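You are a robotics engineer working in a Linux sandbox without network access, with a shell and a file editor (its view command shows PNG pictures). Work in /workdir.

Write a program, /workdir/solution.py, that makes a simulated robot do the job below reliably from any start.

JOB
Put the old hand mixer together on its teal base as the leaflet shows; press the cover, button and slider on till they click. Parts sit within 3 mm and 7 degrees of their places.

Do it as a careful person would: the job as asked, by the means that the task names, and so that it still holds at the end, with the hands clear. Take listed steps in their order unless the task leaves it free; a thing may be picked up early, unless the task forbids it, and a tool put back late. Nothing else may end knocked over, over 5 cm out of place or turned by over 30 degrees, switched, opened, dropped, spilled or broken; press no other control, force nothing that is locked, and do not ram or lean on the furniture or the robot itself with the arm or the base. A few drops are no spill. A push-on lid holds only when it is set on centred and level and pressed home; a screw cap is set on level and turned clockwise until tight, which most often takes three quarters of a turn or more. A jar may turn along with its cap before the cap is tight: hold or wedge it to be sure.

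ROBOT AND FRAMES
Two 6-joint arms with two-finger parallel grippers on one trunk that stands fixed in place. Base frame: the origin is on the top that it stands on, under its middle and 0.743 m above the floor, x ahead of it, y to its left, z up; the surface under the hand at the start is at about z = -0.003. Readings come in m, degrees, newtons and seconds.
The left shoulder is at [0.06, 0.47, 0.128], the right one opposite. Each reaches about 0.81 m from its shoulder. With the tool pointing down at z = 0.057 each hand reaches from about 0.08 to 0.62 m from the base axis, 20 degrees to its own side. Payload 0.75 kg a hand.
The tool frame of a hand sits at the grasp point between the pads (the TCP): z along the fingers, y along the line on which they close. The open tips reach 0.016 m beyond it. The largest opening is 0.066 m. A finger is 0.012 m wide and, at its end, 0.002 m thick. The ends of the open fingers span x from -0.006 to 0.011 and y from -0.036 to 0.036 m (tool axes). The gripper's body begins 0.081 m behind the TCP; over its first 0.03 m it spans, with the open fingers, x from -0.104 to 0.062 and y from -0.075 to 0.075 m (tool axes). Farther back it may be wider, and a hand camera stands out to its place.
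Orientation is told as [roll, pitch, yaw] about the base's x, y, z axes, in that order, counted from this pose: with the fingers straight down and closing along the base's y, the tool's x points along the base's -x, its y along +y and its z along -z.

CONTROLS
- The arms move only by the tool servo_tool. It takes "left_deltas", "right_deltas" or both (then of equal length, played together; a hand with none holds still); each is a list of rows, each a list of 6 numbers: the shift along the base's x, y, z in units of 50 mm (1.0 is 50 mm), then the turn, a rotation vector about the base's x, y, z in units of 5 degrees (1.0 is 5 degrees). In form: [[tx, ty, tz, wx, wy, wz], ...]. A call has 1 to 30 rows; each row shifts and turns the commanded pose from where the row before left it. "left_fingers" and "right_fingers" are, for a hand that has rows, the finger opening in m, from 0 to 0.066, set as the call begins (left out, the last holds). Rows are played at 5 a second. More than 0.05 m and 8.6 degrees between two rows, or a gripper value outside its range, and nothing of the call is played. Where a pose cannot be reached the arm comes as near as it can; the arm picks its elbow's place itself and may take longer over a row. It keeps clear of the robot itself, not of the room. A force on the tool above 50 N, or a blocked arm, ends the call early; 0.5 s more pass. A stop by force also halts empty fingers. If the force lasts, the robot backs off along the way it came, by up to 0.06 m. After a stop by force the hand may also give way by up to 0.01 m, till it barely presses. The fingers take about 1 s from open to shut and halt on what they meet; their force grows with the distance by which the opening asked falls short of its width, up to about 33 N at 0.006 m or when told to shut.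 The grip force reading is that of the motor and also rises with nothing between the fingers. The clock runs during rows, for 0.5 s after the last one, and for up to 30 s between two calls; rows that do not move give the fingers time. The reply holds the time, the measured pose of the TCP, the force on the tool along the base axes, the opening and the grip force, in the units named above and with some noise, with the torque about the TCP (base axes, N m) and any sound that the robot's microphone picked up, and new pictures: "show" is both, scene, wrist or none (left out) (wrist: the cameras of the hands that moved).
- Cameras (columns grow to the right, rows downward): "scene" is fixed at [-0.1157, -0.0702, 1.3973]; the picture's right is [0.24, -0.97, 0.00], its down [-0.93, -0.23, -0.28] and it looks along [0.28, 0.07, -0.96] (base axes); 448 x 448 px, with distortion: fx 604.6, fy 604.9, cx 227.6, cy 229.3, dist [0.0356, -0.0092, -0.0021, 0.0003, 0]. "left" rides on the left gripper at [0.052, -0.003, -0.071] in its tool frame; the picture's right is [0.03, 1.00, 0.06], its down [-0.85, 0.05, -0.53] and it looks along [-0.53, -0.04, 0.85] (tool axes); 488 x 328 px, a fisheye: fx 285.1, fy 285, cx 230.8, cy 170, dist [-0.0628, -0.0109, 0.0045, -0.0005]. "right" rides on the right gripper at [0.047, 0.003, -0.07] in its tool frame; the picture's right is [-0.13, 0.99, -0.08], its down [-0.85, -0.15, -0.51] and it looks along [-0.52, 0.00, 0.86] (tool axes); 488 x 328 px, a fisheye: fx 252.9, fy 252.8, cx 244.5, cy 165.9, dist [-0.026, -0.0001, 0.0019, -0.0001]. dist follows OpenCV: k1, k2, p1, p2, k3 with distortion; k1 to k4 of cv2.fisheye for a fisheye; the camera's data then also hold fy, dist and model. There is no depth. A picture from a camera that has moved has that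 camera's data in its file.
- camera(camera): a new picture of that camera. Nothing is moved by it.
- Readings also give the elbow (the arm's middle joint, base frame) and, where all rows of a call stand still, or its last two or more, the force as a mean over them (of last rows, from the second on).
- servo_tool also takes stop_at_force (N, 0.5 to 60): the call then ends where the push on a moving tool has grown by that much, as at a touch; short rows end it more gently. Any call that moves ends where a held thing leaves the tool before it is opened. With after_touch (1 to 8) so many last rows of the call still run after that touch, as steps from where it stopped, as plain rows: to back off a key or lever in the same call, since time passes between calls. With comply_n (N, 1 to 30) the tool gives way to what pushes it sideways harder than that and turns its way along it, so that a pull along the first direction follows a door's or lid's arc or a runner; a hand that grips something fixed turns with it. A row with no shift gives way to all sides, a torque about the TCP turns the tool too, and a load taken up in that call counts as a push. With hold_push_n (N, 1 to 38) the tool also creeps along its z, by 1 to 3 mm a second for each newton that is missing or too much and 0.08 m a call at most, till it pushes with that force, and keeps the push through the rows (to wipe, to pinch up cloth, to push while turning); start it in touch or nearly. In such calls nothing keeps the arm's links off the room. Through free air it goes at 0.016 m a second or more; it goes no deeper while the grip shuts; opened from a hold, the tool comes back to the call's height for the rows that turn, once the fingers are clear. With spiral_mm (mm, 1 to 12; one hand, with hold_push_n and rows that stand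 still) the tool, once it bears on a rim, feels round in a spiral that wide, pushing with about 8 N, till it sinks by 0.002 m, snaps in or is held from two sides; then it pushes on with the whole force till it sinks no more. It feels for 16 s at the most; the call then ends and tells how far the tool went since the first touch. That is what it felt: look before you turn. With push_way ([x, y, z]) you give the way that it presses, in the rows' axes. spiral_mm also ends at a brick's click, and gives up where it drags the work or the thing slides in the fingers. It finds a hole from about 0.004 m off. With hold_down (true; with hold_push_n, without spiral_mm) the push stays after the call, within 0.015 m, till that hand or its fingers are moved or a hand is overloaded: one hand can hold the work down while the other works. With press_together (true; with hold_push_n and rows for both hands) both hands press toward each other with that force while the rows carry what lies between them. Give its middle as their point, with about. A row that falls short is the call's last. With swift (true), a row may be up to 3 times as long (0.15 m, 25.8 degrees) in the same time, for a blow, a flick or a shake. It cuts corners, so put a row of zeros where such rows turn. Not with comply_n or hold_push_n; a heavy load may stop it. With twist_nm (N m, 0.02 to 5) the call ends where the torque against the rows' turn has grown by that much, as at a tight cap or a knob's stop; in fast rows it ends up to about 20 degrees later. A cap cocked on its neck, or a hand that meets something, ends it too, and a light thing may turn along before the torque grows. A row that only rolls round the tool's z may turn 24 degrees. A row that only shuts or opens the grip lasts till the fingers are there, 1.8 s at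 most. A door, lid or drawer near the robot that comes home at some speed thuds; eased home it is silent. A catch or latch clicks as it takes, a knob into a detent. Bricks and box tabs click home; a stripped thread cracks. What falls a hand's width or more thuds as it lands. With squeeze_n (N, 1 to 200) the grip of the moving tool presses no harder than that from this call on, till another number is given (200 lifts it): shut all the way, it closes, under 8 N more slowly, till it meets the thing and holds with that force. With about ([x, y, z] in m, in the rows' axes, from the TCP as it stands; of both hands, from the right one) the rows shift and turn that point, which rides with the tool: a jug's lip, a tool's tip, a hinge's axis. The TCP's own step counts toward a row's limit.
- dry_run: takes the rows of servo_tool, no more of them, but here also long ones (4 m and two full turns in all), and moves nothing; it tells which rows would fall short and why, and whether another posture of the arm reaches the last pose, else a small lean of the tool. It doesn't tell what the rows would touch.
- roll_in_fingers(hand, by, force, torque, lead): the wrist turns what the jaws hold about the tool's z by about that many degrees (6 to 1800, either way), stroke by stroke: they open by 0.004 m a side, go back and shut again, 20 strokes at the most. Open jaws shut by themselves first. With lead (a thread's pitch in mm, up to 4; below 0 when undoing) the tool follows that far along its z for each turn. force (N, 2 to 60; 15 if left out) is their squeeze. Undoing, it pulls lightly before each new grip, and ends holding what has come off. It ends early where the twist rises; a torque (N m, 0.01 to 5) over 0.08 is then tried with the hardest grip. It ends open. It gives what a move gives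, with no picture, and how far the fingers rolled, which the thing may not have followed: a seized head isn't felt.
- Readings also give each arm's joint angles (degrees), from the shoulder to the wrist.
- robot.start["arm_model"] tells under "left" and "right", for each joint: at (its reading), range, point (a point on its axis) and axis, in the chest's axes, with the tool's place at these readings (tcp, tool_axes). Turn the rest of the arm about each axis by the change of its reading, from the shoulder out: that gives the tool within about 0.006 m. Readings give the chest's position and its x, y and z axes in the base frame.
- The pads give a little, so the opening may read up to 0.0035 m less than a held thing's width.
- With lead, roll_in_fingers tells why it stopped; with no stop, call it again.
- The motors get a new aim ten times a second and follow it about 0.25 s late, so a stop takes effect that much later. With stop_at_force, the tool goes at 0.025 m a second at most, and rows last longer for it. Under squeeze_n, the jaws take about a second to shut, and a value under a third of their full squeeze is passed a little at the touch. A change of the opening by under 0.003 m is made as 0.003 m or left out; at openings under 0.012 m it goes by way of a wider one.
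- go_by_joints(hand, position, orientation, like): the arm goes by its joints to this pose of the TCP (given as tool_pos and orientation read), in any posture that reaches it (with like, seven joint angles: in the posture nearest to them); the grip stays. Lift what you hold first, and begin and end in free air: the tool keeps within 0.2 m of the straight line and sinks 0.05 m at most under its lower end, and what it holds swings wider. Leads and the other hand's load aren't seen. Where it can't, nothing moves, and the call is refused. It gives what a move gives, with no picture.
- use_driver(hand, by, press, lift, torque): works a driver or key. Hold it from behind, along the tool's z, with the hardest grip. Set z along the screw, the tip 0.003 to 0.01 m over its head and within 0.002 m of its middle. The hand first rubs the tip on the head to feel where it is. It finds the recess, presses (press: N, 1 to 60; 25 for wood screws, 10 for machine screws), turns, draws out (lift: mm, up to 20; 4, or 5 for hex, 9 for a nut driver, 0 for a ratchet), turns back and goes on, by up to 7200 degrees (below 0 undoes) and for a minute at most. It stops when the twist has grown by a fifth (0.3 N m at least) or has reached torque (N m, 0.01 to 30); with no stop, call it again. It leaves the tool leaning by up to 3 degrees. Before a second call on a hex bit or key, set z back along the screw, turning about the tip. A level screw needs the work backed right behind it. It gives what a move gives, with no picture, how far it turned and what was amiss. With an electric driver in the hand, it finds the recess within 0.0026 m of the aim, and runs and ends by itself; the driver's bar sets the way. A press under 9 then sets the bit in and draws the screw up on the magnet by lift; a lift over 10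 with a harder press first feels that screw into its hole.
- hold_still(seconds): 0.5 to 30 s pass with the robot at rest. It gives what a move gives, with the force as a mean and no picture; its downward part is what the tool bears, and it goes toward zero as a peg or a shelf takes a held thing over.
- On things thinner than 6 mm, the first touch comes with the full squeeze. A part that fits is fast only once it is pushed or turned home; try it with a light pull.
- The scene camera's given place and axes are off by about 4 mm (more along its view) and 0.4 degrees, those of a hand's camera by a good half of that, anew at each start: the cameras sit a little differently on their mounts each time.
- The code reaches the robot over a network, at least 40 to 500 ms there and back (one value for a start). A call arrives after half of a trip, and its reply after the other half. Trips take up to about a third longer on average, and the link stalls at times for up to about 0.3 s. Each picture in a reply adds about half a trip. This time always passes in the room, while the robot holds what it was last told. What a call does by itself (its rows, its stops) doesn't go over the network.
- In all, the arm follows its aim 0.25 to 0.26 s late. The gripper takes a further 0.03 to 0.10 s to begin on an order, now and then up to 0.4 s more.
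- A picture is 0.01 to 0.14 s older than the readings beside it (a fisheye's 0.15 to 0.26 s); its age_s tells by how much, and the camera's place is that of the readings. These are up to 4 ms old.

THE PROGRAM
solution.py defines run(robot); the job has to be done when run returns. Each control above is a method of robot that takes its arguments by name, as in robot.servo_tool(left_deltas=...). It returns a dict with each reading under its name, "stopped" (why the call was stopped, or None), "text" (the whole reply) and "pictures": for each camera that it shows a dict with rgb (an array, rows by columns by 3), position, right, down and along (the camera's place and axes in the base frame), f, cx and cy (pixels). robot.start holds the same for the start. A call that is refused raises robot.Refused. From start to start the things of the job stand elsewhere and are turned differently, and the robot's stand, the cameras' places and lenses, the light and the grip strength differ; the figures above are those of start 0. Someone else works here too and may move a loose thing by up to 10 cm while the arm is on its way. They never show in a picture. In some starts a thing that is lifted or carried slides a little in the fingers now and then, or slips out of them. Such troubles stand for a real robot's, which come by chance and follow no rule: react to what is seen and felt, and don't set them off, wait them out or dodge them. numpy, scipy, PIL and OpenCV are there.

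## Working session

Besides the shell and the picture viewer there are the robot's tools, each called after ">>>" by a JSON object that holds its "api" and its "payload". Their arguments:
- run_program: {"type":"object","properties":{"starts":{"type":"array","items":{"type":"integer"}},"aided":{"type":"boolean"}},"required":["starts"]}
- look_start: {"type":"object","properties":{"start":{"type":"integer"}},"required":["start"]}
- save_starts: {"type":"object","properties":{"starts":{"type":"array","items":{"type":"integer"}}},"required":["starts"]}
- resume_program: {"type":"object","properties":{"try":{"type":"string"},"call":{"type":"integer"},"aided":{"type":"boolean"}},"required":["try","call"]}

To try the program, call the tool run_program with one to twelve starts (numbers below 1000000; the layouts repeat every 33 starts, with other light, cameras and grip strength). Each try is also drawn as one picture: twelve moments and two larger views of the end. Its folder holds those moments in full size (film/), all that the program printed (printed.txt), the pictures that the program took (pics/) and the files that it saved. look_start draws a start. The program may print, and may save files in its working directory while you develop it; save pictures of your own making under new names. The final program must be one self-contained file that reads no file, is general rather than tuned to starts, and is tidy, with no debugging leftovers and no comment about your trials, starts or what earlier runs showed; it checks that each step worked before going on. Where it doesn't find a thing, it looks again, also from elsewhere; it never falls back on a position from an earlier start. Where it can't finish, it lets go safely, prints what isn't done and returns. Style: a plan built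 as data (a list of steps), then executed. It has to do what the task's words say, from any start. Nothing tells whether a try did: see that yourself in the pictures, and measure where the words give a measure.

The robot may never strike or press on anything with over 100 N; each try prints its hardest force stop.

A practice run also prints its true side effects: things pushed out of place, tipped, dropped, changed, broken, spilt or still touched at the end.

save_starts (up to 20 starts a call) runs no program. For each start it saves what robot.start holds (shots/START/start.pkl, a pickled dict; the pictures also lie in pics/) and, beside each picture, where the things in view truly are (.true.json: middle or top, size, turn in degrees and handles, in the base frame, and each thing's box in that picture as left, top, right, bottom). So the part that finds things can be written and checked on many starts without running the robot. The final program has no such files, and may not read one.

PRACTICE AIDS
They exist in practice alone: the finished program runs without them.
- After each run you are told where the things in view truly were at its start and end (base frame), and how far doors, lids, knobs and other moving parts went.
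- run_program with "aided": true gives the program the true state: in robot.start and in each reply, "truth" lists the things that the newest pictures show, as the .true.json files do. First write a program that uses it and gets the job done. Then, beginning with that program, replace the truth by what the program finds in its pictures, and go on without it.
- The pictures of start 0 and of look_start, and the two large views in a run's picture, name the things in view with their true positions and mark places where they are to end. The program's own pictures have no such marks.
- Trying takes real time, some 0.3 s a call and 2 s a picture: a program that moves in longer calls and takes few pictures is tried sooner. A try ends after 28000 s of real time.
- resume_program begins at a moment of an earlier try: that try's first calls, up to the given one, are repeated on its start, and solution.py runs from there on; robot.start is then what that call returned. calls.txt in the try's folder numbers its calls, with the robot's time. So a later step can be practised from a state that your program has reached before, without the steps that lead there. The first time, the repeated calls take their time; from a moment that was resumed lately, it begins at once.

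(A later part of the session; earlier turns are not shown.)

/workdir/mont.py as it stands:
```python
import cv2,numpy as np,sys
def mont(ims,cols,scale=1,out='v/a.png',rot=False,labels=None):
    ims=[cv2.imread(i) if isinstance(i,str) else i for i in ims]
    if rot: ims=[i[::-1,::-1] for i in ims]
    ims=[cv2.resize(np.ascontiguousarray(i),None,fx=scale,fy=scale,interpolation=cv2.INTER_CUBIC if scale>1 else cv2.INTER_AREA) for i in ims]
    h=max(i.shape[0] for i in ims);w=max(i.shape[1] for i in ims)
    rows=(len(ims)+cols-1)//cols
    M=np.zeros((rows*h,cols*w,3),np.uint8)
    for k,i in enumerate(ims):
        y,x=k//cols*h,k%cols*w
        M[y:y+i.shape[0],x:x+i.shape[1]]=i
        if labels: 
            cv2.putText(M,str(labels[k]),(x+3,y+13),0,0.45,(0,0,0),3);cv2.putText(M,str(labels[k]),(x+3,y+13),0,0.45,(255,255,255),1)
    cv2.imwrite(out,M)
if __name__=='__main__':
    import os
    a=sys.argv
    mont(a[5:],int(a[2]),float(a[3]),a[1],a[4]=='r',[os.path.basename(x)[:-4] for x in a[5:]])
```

View /workdir/v/a.png

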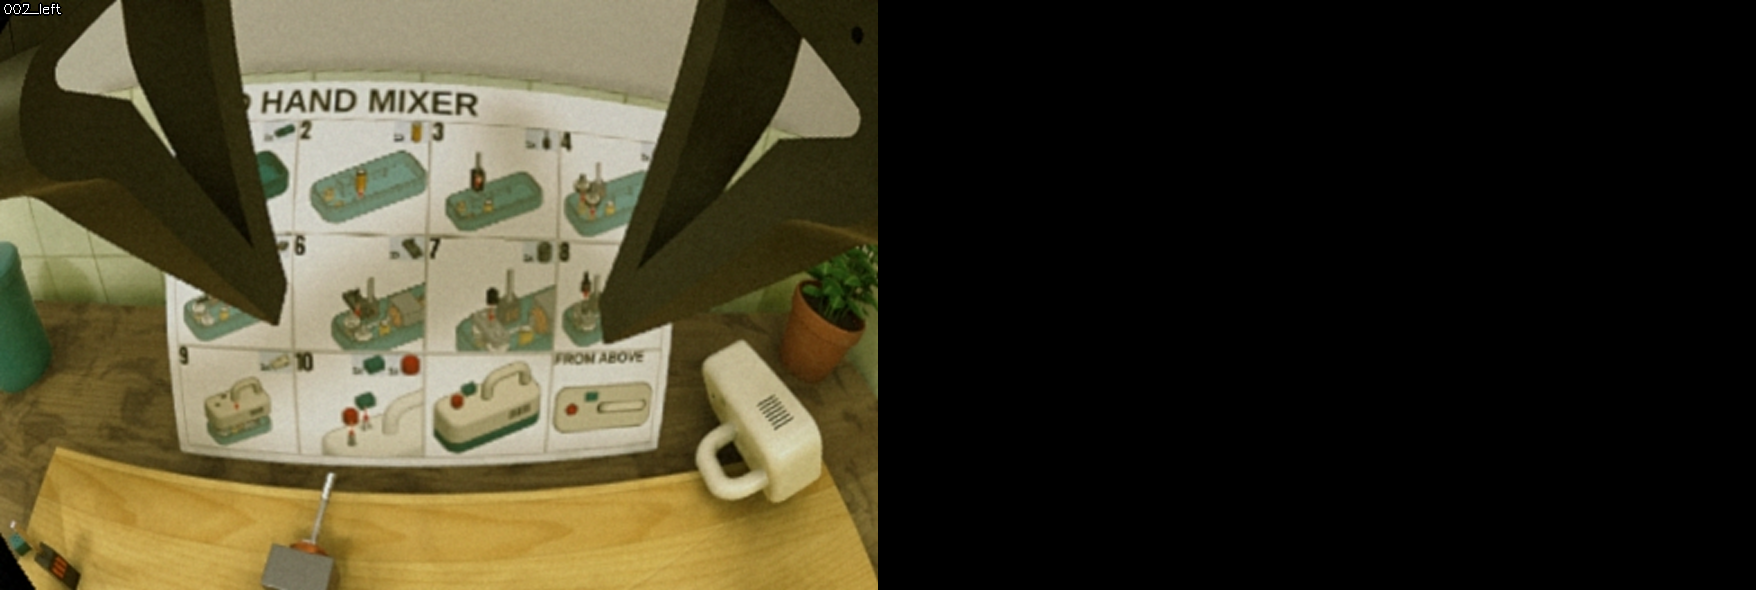

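```bash
cd /workdir; mkdir -p dev; cat > dev/lib0.py <<'E'
import numpy as np, pickle, time
from scipy.spatial.transform import Rotation as Rot
R0=np.diag([-1.,1,-1])
def eul(rpy): return Rot.from_euler('xyz',rpy,degrees=True).as_matrix()@R0
def T(p,R=np.eye(3)):
    M=np.eye(4);M[:3,:3]=R;M[:3,3]=p;return M
def tool(r,h): return T(r[h+'_tool_pos'],eul(r[h+'_orientation']))
def camT(p): return T(p['position'],np.array([p['right'],p['down'],p['along']]).T)
def Rz(a): return Rot.from_euler('z',a,degrees=True).as_matrix()
def Ry(a): return Rot.from_euler('y',a,degrees=True).as_matrix()
def Rx(a): return Rot.from_euler('x',a,degrees=True).as_matrix()
L1=np.hypot(.3,.06);A1=np.degrees(np.arctan2(.06,.3));L2=.3;L3=.1997
F=np.array([[0,0,1.],[0,1,0],[-1,0,0]])
MY=np.diag([1.,-1,1])
def ik(h,M):
    p,R=M[:3,3],M[:3,:3]
    if h=='left': p=MY@p;R=MY@R@MY
    w=p-L3*R[:,2]-[.06,-.47,.128]
    d=np.linalg.norm(w)
    if d>L1+L2-1e-4: return None
    q1=np.degrees(np.arctan2(w[1],w[0]))
    a=np.degrees(np.arctan2(np.hypot(w[0],w[1]),w[2])-np.arccos((L1**2+d*d-L2**2)/(2*L1*d)))
    e=180-np.degrees(np.arccos((L1**2+L2**2-d*d)/(2*L1*L2)))
    q2=a-A1;q3=e+A1
    W=(Rz(q1)@Ry(q2+q3-90)).T@R@F.T
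    q4,q5,q6=Rot.from_matrix(W).as_euler('XYX',degrees=True)
    return np.array([q1,q2,q3,q4,q5,q6])
def fk(h,q):
    R=Rz(q[0])@Ry(q[1]); p=np.array([.06,-.47,.128])+R@[.06,0,.3]
    R=R@Ry(q[2]-90); p=p+R@[L2,0,0]
    R=R@Rx(q[3])@Ry(q[4])@Rx(q[5]); p=p+R@[L3,0,0]; R=R@F
    if h=='left': p=MY@p;R=MY@R@MY
    return T(p,R)
LO=np.array([-170,-100,22,-170,5,-170]);HI=np.array([170,68,172,170,124,170])
def ok(h,M):
    q=ik(h,M); return q is not None and (q>LO).all() and (q<HI).all()
def joints(r,h): return np.delete(r[h+'_joint angles'],2)
class Bot:
    def __init__(s,robot):
        s.robot=robot;s.r=robot.start;s.cmd={h:tool(s.r,h) for h in('left','right')};s.log=[('start',{},s.r,None)]
        s.mount={h:np.linalg.inv(tool(s.r,h))@camT(s.r['pictures'][h]) for h in s.cmd}
    def call(s,name,tag=None,**k):
        r=getattr(s.robot,name)(**k); s.log.append((tag,k,r,dict(s.cmd)))
        if 'left_tool_pos' in r: s.r=r
        return r
    def move(s,h,M,tag=None,step=.03,still=2,**k):
        if not ok(h,M): print('unreachable',tag,h,M[:3,3].round(3),ik(h,M)); return None
        C=s.cmd[h]
        dp=M[:3,3]-C[:3,3]; dw=Rot.from_matrix(M[:3,:3]@C[:3,:3].T).as_rotvec(degrees=True)
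        n=min(30-still,int(max(np.linalg.norm(dp)/step,np.linalg.norm(dw)/7))+1)
        rows=[list(dp/n/0.05)+list(dw/n/5)]*n+[[0]*6]*still
        s.cmd[h]=M
        r=s.call('servo_tool',tag,**{h+'_deltas':rows},**k)
        if r['stopped']: print('STOP',tag,r['stopped']); s.cmd[h]=tool(r,h)
        return r
    def viewpose(s,h,P,d,rpy,up=0.0):
        R=eul(rpy); v=np.array([0,-up,1]);v=v/np.linalg.norm(v)*d
        return T(np.array(P)-R@(s.mount[h]@[*v,1])[:3],R)
    def save(s): pickle.dump(s.log,open('log.pkl','wb'))
E
python3 - <<'E'
import sys;sys.path.insert(0,'dev')
from lib0 import *
for s in (0,9):
    d=pickle.load(open(f'shots/{s}/start.pkl','rb'))
    for h in('left','right'): print(ik(h,tool(d,h)).round(1),joints(d,h), (fk(h,joints(d,h))-tool(d,h))[:3,3].round(4))
print(ik('left',T([0.35,0.06,0.3],eul([0,-25,0]))))
np.set_printoptions(precision=3,suppress=True,linewidth=200)
A=[]
for s in range(37):
    d=pickle.load(open(f'shots/{s}/start.pkl','rb'))
    for h in('left','right'):
        p=d['pictures'][h];M=np.linalg.inv(tool(d,h))@camT(p)
        A.append([*M[:3,3],*M[:3,2],*M[:3,0],p['f'],p['cx'],p['cy']])
A=np.array(A);print(A.min(0));print(A.mean(0));print(A.max(0))
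E
cat > solution.py <<'E'
import sys; sys.path.insert(0,'/workdir/dev')
from lib0 import *
def run(robot):
    b=Bot(robot)
    b.move('right',T([0.3,-0.35,0.25],eul([0,0,0])))
    for z in (0.21,0.15,0.09):
        for y in (0.21,0.11,0.01):
            b.move('left',T([0.555+(z-0.2)*0.45-(y-.06)*.07,y,z],eul([0,-40,-12 if y<.1 else 0])),f'leaf',show='wrist')
    b.move('left',T([0.35,0.3,0.2],eul([0,0,0])))
    b.move('right',T([0.45,-0.1,0.25],eul([0,-40,0])))
    for z in (0.21,0.15,0.09):
        for y in (-0.09,):
            b.move('right',T([0.555+(z-0.2)*0.45-(y-.06)*.07,y,z],eul([0,-40,4])),f'leaf',show='wrist')
    b.save()
E
```

```text
[50.5  8.6 79.3 -0.  93.4 50.3] [50.5  8.8 79.2  0.  93.4 50.2] [ 0.0002 -0.0004 -0.0007]
[51.8 14.9 70.5 -0.1 95.8 51.4] [51.8 15.  70.4 -0.1 95.8 51.3] [ 0.0002  0.0005 -0.0002]
[6.320e+01 3.430e+01 4.050e+01 1.000e-01 1.066e+02 6.270e+01] [6.330e+01 3.440e+01 4.040e+01 1.000e-01 1.066e+02 6.270e+01] [-0.0005 -0.0007 -0.0003]
[ 38.2  -1.   80.   -0.2 102.2  38.1] [ 38.2  -0.9  79.9  -0.2 102.2  38.1] [0.0005 0.0004 0.0002]
[ 63.36756025  24.05808077  45.7581678  -22.41196458  97.75247797
  57.85950837]
[  0.044  -0.009  -0.075  -0.645  -0.103   0.764  -0.17    0.984  -0.098 248.2   229.4   154.5  ]
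[  0.05   -0.     -0.072  -0.577  -0.001   0.813  -0.007   0.995  -0.002 270.08  243.851 164.653]
[  0.058   0.01   -0.068  -0.501   0.105   0.863   0.177   1.      0.103 290.    258.6   173.8  ]
```

>>> {"api": "run_program", "payload": {"starts": [0], "aided": true}}

```text
start 0: the program ran to its end; ended at 35 s after 14 calls; force stops 0; side effects: none; picture: runs/005_start0/film.png
truly, at the start (base frame, m): mixer base middle [0.296, 0.016, 0.029], turned -87.0 degrees; mixer motor middle [0.409, 0.13, 0.032], turned 174.0 degrees; capacitor middle [0.263, 0.186, 0.031], turned 95.0 degrees; switch block middle [0.333, 0.323, 0.056], turned 177.0 degrees; gear spindle middle [0.124, 0.273, 0.009], turned 156.0 degrees; gear spindle middle [0.253, 0.272, 0.021], turned -153.0 degrees; gear bridge middle [0.227, -0.113, 0.03], turned -59.0 degrees; eject spring middle [0.217, 0.121, 0.021], turned -78.0 degrees; eject plunger middle [0.22, -0.005, 0.032], turned 129.0 degrees; mixer cover middle [0.509, -0.219, 0.039], turned 176.0 degrees; eject button middle [0.22, -0.291, 0.022], turned -44.0 degrees; speed slider middle [0.34, 0.385, 0.021], turned -36.0 degrees; pine work board middle [0.329, 0.018, 0.006], turned -87.0 degrees; mixer leaflet middle [0.605, 0.063, 0.13], turned -86.0 degrees
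truly, at the end (base frame, m): mixer base middle [0.296, 0.016, 0.029], turned -87.0 degrees; mixer motor middle [0.409, 0.13, 0.032], turned 174.0 degrees; capacitor middle [0.263, 0.186, 0.031], turned 95.0 degrees; switch block middle [0.333, 0.323, 0.056], turned 177.0 degrees; gear spindle middle [0.124, 0.273, 0.009], turned 156.0 degrees; gear spindle middle [0.253, 0.272, 0.021], turned -153.0 degrees; gear bridge middle [0.227, -0.113, 0.03], turned -59.0 degrees; eject spring middle [0.217, 0.121, 0.021], turned -78.0 degrees; eject plunger middle [0.22, -0.005, 0.032], turned 129.0 degrees; mixer cover middle [0.509, -0.219, 0.039], turned 176.0 degrees; eject button middle [0.22, -0.291, 0.022], turned -44.0 degrees; speed slider middle [0.34, 0.385, 0.021], turned -36.0 degrees; mixer leaflet middle [0.605, 0.063, 0.13], turned -86.0 degrees; pine work board middle [0.329, 0.018, 0.006], turned -87.0 degrees; lid middle [0.559, 0.542, 0.136], turned -92.0 degrees; pot of basil middle [0.641, -0.428, 0.122], turned 114.0 degrees
unreachable leaf left [0.563 0.01  0.21 ] None
```

```bash
cd /workdir; d=$(ls -d runs/* | tail -1); python3 mont.py v/a.png 3 1.33 r $(ls $d/pics/*.png | grep -v 000_)
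```

```text
(no output)
```

View /workdir/v/a.png

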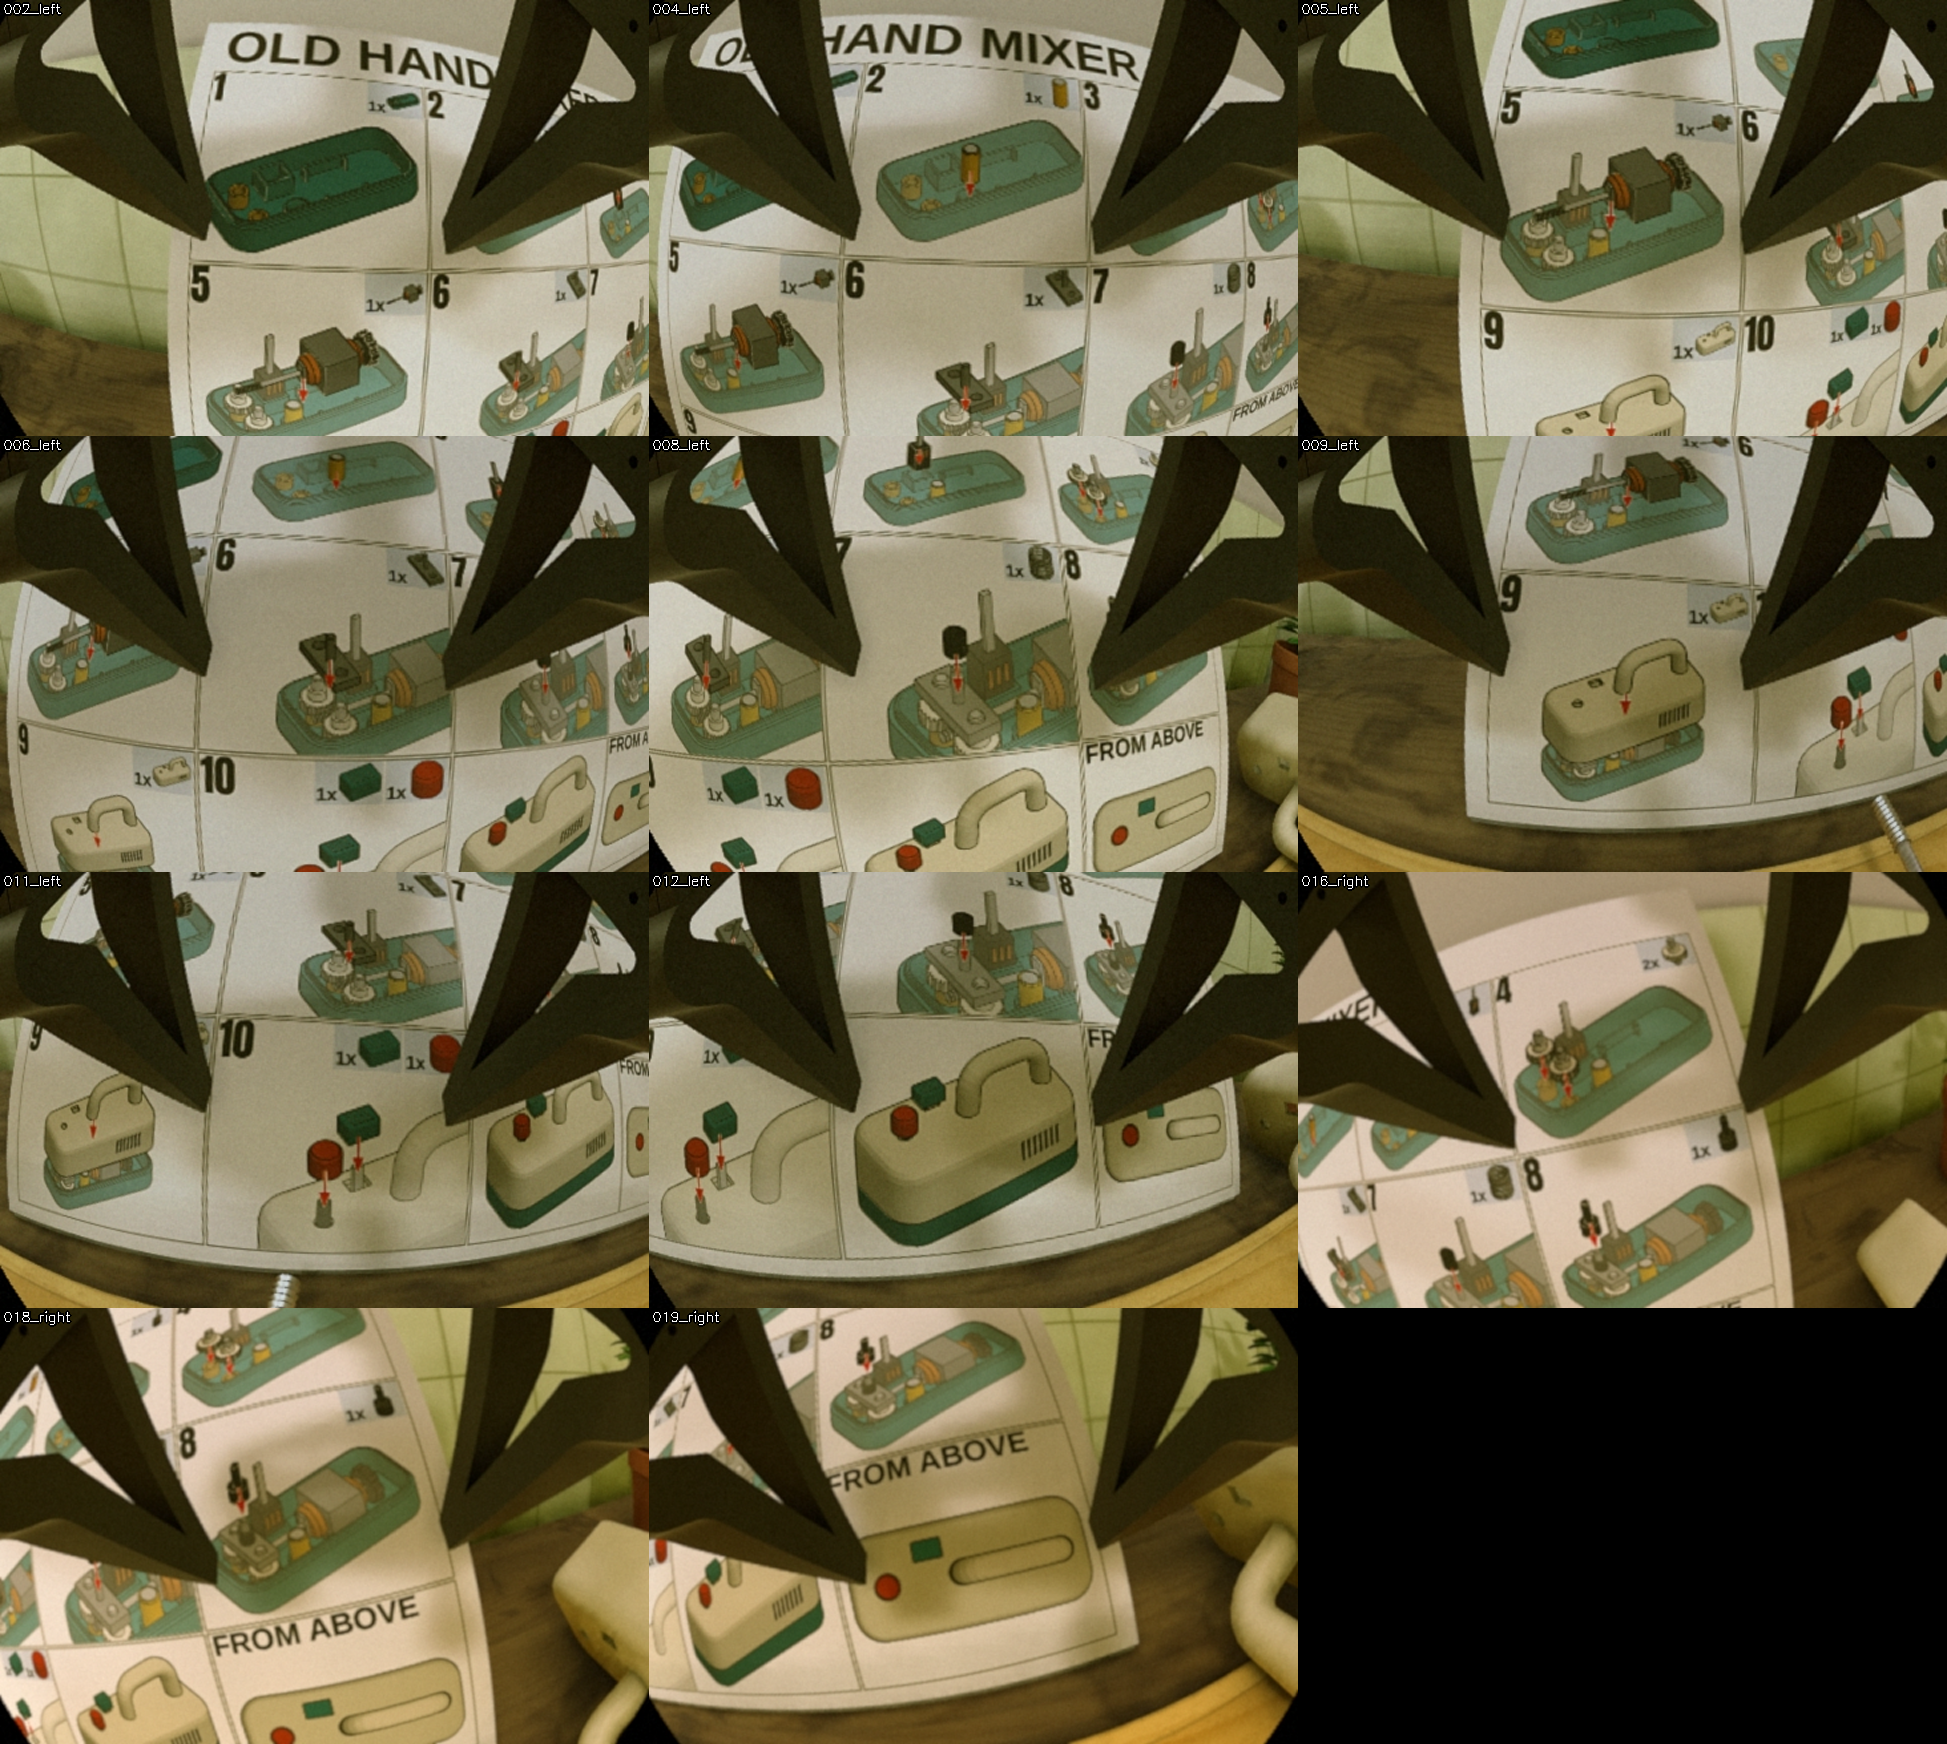

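```bash
cd /workdir; cat >> dev/lib0.py <<'E'
import cv2, json, glob
def proj(p,X,C=None):
    C=camT(p) if C is None else C
    Y=(np.asarray(X)-C[:3,3])@C[:3,:3]; x,y,z=Y[...,0],Y[...,1],Y[...,2]; k=p.get('dist',np.zeros(5))
    if p.get('model')=='fisheye':
        r=np.hypot(x,y)+1e-12;t=np.arctan2(r,z);t2=t*t;s=t*(1+t2*(k[0]+t2*(k[1]+t2*(k[2]+t2*k[3]))))/r;u,v=x*s,y*s
    else:
        x,y=x/z,y/z;r2=x*x+y*y;s=1+r2*(k[0]+r2*(k[1]+r2*k[4]));u=x*s+2*k[2]*x*y+k[3]*(r2+2*x*x);v=y*s+k[2]*(r2+2*y*y)+2*k[3]*x*y
    return np.stack([p['f']*u+p['cx'],p.get('fy',p['f'])*v+p['cy']],-1)
def truth(s):
    seen={}
    for f in glob.glob(f'/workdir/shots/{s}/pics/*.true.json'):
        for t in json.load(open(f))['things']: seen[(t['name'],tuple(t['centre']))]=t
    return list(seen.values())
E
python3 - <<'E'
import sys;sys.path.insert(0,'dev')
from lib0 import *
from mont import mont
ims=[];L=list(range(37))+[66,67,68]
for s in L:
    d=pickle.load(open(f'shots/{s}/start.pkl','rb'));p=d['pictures']['scene']
    t=[t for t in truth(s) if 'leaflet' in t['name']][0]
    u,v=np.meshgrid(np.linspace(-.215,.215,330),np.linspace(.135,-.135,230))
    X=np.stack([u,-.035+v*.466,v],-1)@Rz(t['yaw']).T+t['centre']
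    m=proj(p,X).astype(np.float32)
    ims.append(cv2.remap(p['rgb'][...,::-1],m[...,0],m[...,1],cv2.INTER_CUBIC)[15:165])
mont(ims,5,1,labels=L)
E
```

```text
(no output)
```

View /workdir/v/a.png

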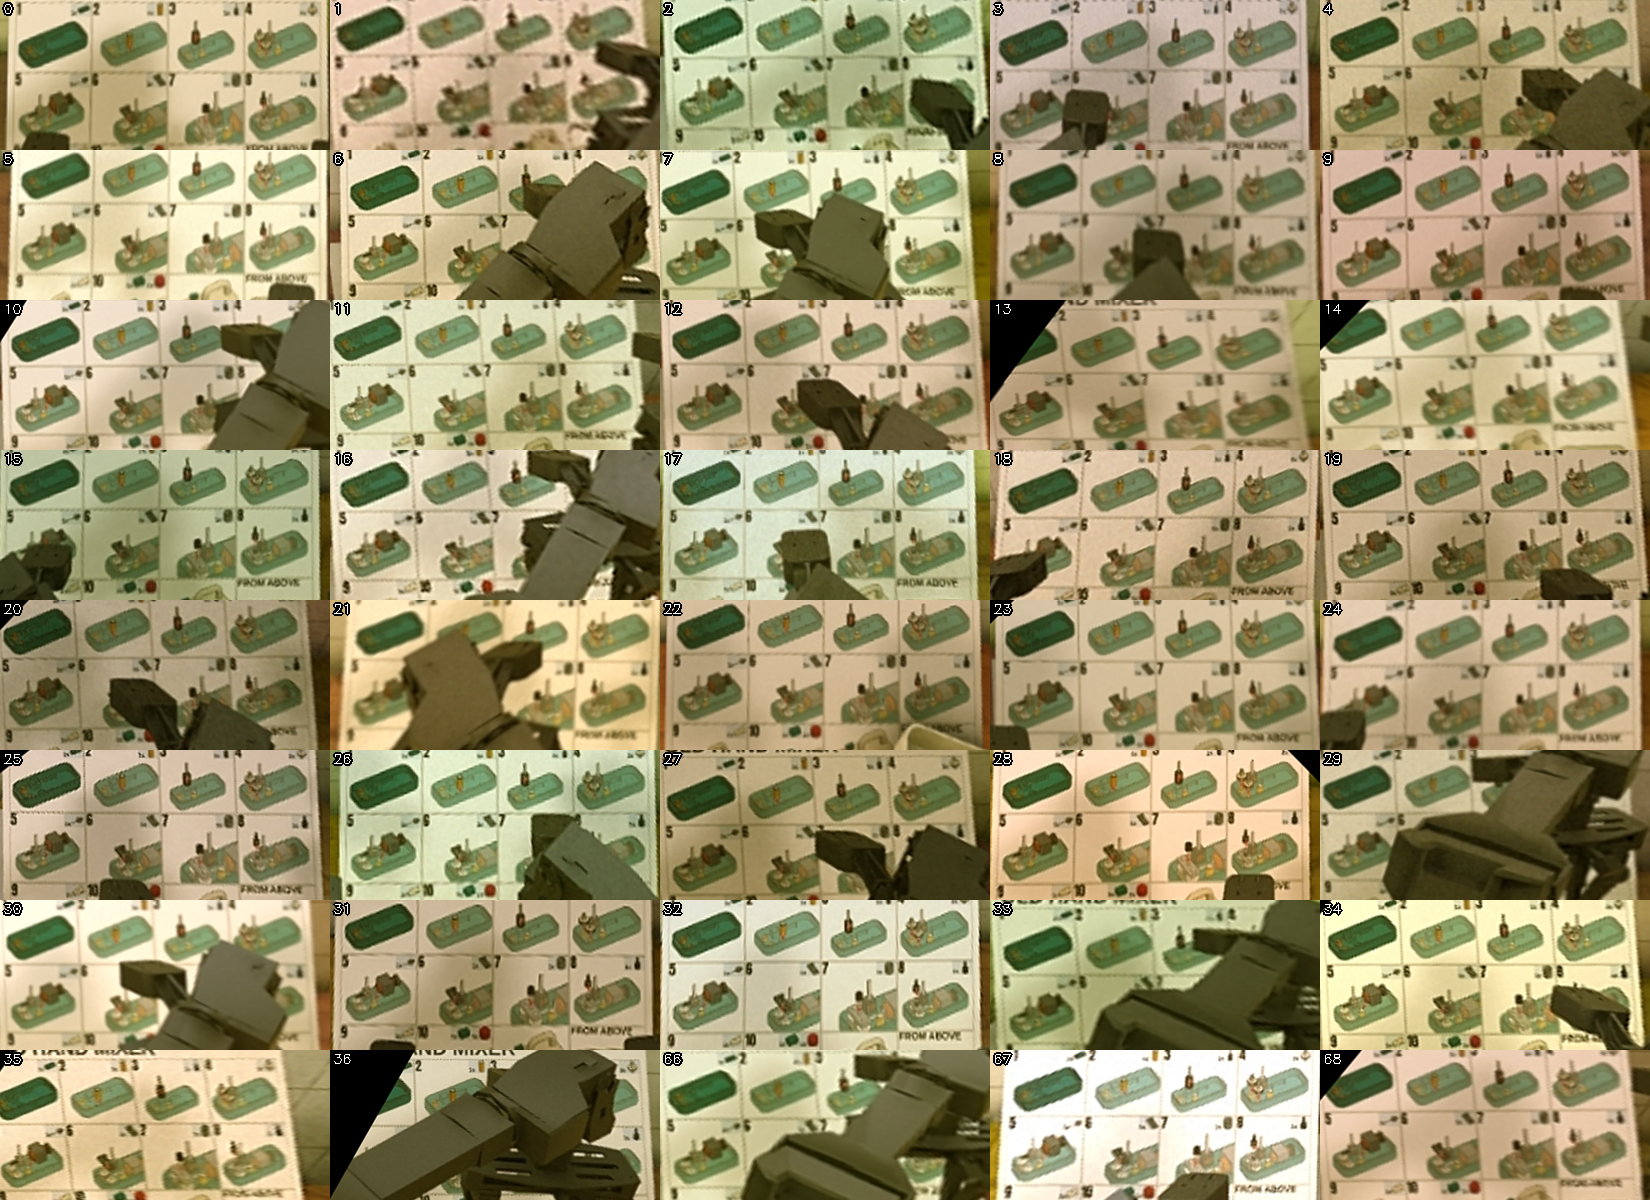

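```bash
cd /workdir; python3 - <<'E'
import sys;sys.path.insert(0,'dev')
from lib0 import *
print([(s,[round(t['size'][0]/.78,3) for t in truth(s) if 'board' in t['name']][0]) for s in range(33)])
E
cat >> dev/lib0.py <<'E'
def box_pts(x,y,z,n=5): return np.stack(np.meshgrid(np.linspace(*x,n),np.linspace(*y,n),np.linspace(*z,3)),-1).reshape(-1,3)
HAND=np.vstack([box_pts((-.006,.011),(-.036,.036),(-.02,.016)),box_pts((-.02,.02),(-.06,.06),(-.08,-.04)),box_pts((-.104,.07),(-.03,.03),(-.11,-.081),9),box_pts((-.04,.04),(-.075,.075),(-.11,-.081),7),box_pts((.04,.07),(-.015,.015),(-.08,-.065))])
def free(M,things,m=.012):
    X=HAND@M[:3,:3].T+M[:3,3]
    for t in things:
        Y=(X-t['centre'])@Rz(t['yaw']);s=np.array(t['size'])/2
        if t['tilt']: s=np.array([s[0],max(s[1:]),max(s[1:])])*1.2 if 'cover' in t['name'] else np.ones(3)*s.max()
        if 'leaf' in t['name']:
            if ((abs(Y)<s+m).all(1)&(Y[:,1]>-.05+Y[:,2]*.466)).any(): return False
        elif (abs(Y)<s+m).all(1).any(): return False
    return X[:,2].min()>m and np.hypot(X[:,0],X[:,1]).min()>.11
def scan(b,things,names,views,d=.125):
    cur=None
    for t in things:
        if not any(n in t['name'] for n in names): continue
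        h='left' if t['centre'][1]>0 else 'right';sg=1 if h=='left' else -1
        if cur!=h:
            o='right' if h=='left' else 'left';b.move(o,T([.3,-sg*.35,.24],eul([0,0,0])),still=0);cur=h
        dd=d+(.04 if max(t['size'])>.1 else 0)
        for pitch,yaw in views:
            for e in np.arange(0,.08,.01):
                M=b.viewpose(h,t['centre'],dd+e,[0,pitch,yaw-sg*40],0.15)
                if free(M,things) and ok(h,M): break
            else: continue
            U=M.copy();U[2,3]=max(M[2,3],.15)
            if not ok(h,U): continue
            b.move(h,U,still=0,step=.045);b.move(h,M,t['name'],show='wrist',still=3);b.move(h,U,still=0,step=.045)
E
cat > solution.py <<'E'
import sys; sys.path.insert(0,'/workdir/dev')
from lib0 import *
def run(robot):
    b=Bot(robot)
    scan(b,robot.start['truth'],['base','motor','capac','switch','gear','eject','cover','slider'],[(25,0),(-20,0),(-20,-85),(-20,60),(0,-120)])
    b.save()
E
```

```text
[(0, 0.954), (1, 0.927), (2, 0.992), (3, 0.944), (4, 0.982), (5, 0.981), (6, 0.991), (7, 0.941), (8, 0.959), (9, 0.999), (10, 0.949), (11, 0.982), (12, 1.0), (13, 0.994), (14, 0.971), (15, 0.978), (16, 0.985), (17, 0.938), (18, 0.936), (19, 0.983), (20, 0.985), (21, 0.983), (22, 0.965), (23, 0.999), (24, 0.941), (25, 0.986), (26, 0.977), (27, 0.938), (28, 0.983), (29, 0.926), (30, 0.987), (31, 0.968), (32, 0.946)]
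```

>>> {"api": "run_program", "payload": {"starts": [13], "aided": true}}

```text
start 13: the program ran to its end; ended at 393 s after 160 calls; force stops 0; side effects: none; picture: runs/006_start13/film.png
truly, at the start (base frame, m): mixer base middle [0.258, -0.062, 0.032], turned 146.0 degrees; mixer motor middle [0.379, 0.156, 0.035], turned -55.0 degrees; capacitor middle [0.228, 0.353, 0.035], turned -60.0 degrees; switch block middle [0.308, 0.328, 0.061], turned -152.0 degrees; gear spindle middle [0.229, 0.177, 0.024], turned 89.0 degrees; gear spindle middle [0.226, 0.242, 0.024], turned -82.0 degrees; gear bridge middle [0.169, -0.272, 0.033], turned -144.0 degrees; eject spring middle [0.241, -0.258, 0.024], turned 75.0 degrees; eject plunger middle [0.334, -0.363, 0.036], turned -83.0 degrees; mixer cover middle [0.375, -0.229, 0.069], turned 80.0 degrees; eject button middle [0.453, -0.267, 0.025], turned 122.0 degrees; speed slider middle [0.347, 0.316, 0.024], turned 124.0 degrees; pine work board middle [0.304, -0.023, 0.008], turned -87.0 degrees; mixer leaflet middle [0.596, -0.036, 0.132], turned -90.0 degrees
truly, at the end (base frame, m): mixer base middle [0.258, -0.062, 0.032], turned 146.0 degrees; mixer motor middle [0.379, 0.156, 0.035], turned -55.0 degrees; capacitor middle [0.228, 0.353, 0.035], turned -60.0 degrees; switch block middle [0.308, 0.328, 0.061], turned -152.0 degrees; gear spindle middle [0.229, 0.177, 0.024], turned 89.0 degrees; gear spindle middle [0.226, 0.242, 0.024], turned -82.0 degrees; gear bridge middle [0.169, -0.272, 0.033], turned -144.0 degrees; eject spring middle [0.241, -0.258, 0.024], turned 75.0 degrees; eject plunger middle [0.334, -0.363, 0.036], turned -83.0 degrees; mixer cover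 middle [0.375, -0.229, 0.069], turned 80.0 degrees; eject button middle [0.453, -0.267, 0.025], turned 122.0 degrees; speed slider middle [0.347, 0.316, 0.024], turned 124.0 degrees; pine work board middle [0.304, -0.023, 0.008], turned -87.0 degrees; pot of basil middle [0.594, -0.528, 0.124], turned 110.0 degrees; mixer leaflet middle [0.596, -0.036, 0.132], turned -90.0 degrees
STOP None stopped in row 7 (right hand): the arm was blocked (upper arm on something outside); the commanded pose is now the measured one
STOP None stopped in row 2 (right hand): the arm was blocked (upper arm on something outside); the commanded pose is now the measured one
STOP None stopped in row 14 (right hand): the arm was blocked (upper arm on something outside); the commanded pose is now the measured one
STOP gear bridge stopped in row 4 (right hand): the arm was blocked (upper arm on something outside); the commanded pose is now the measured one
STOP None stopped in row 3 (right hand): the arm was blocked (upper arm on something outside); the commanded pose is now the measured one
```

```bash
cd /workdir; cat > dev/show.py <<'E'
import sys;sys.path[:0]=['/workdir/dev','/workdir']
from lib0 import *
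from mont import mont
def pics(run):
    L=pickle.load(open(glob.glob(f'/workdir/runs/{run}_*/log.pkl')[0],'rb'))
    return [(tag,h,p,r) for tag,k,r,c in L[1:] for h,p in r.get('pictures',{}).items()]
if __name__=='__main__':
    P=pics(sys.argv[1]);w=int(sys.argv[2]);ims=[];lab=[]
    for i,(tag,h,p,r) in enumerate(P):
        if any(n in str(tag) for n in sys.argv[5:]):
            im=p['rgb'][...,::-1]
            if w: im=cv2.getRectSubPix(im,(w,w),(p['cx'],p['cy']-.15*p['f']))
            ims.append(im);lab.append(f'{i} {tag}')
    mont(ims,int(sys.argv[3]),float(sys.argv[4]),rot=True,labels=lab)
E
python3 dev/show.py 006 0 4 1 base motor cover; cp v/a.png v/b.png;  python3 dev/show.py 006 170 7 1.6 capac switch gear eject slider
```

```text
(no output)
```

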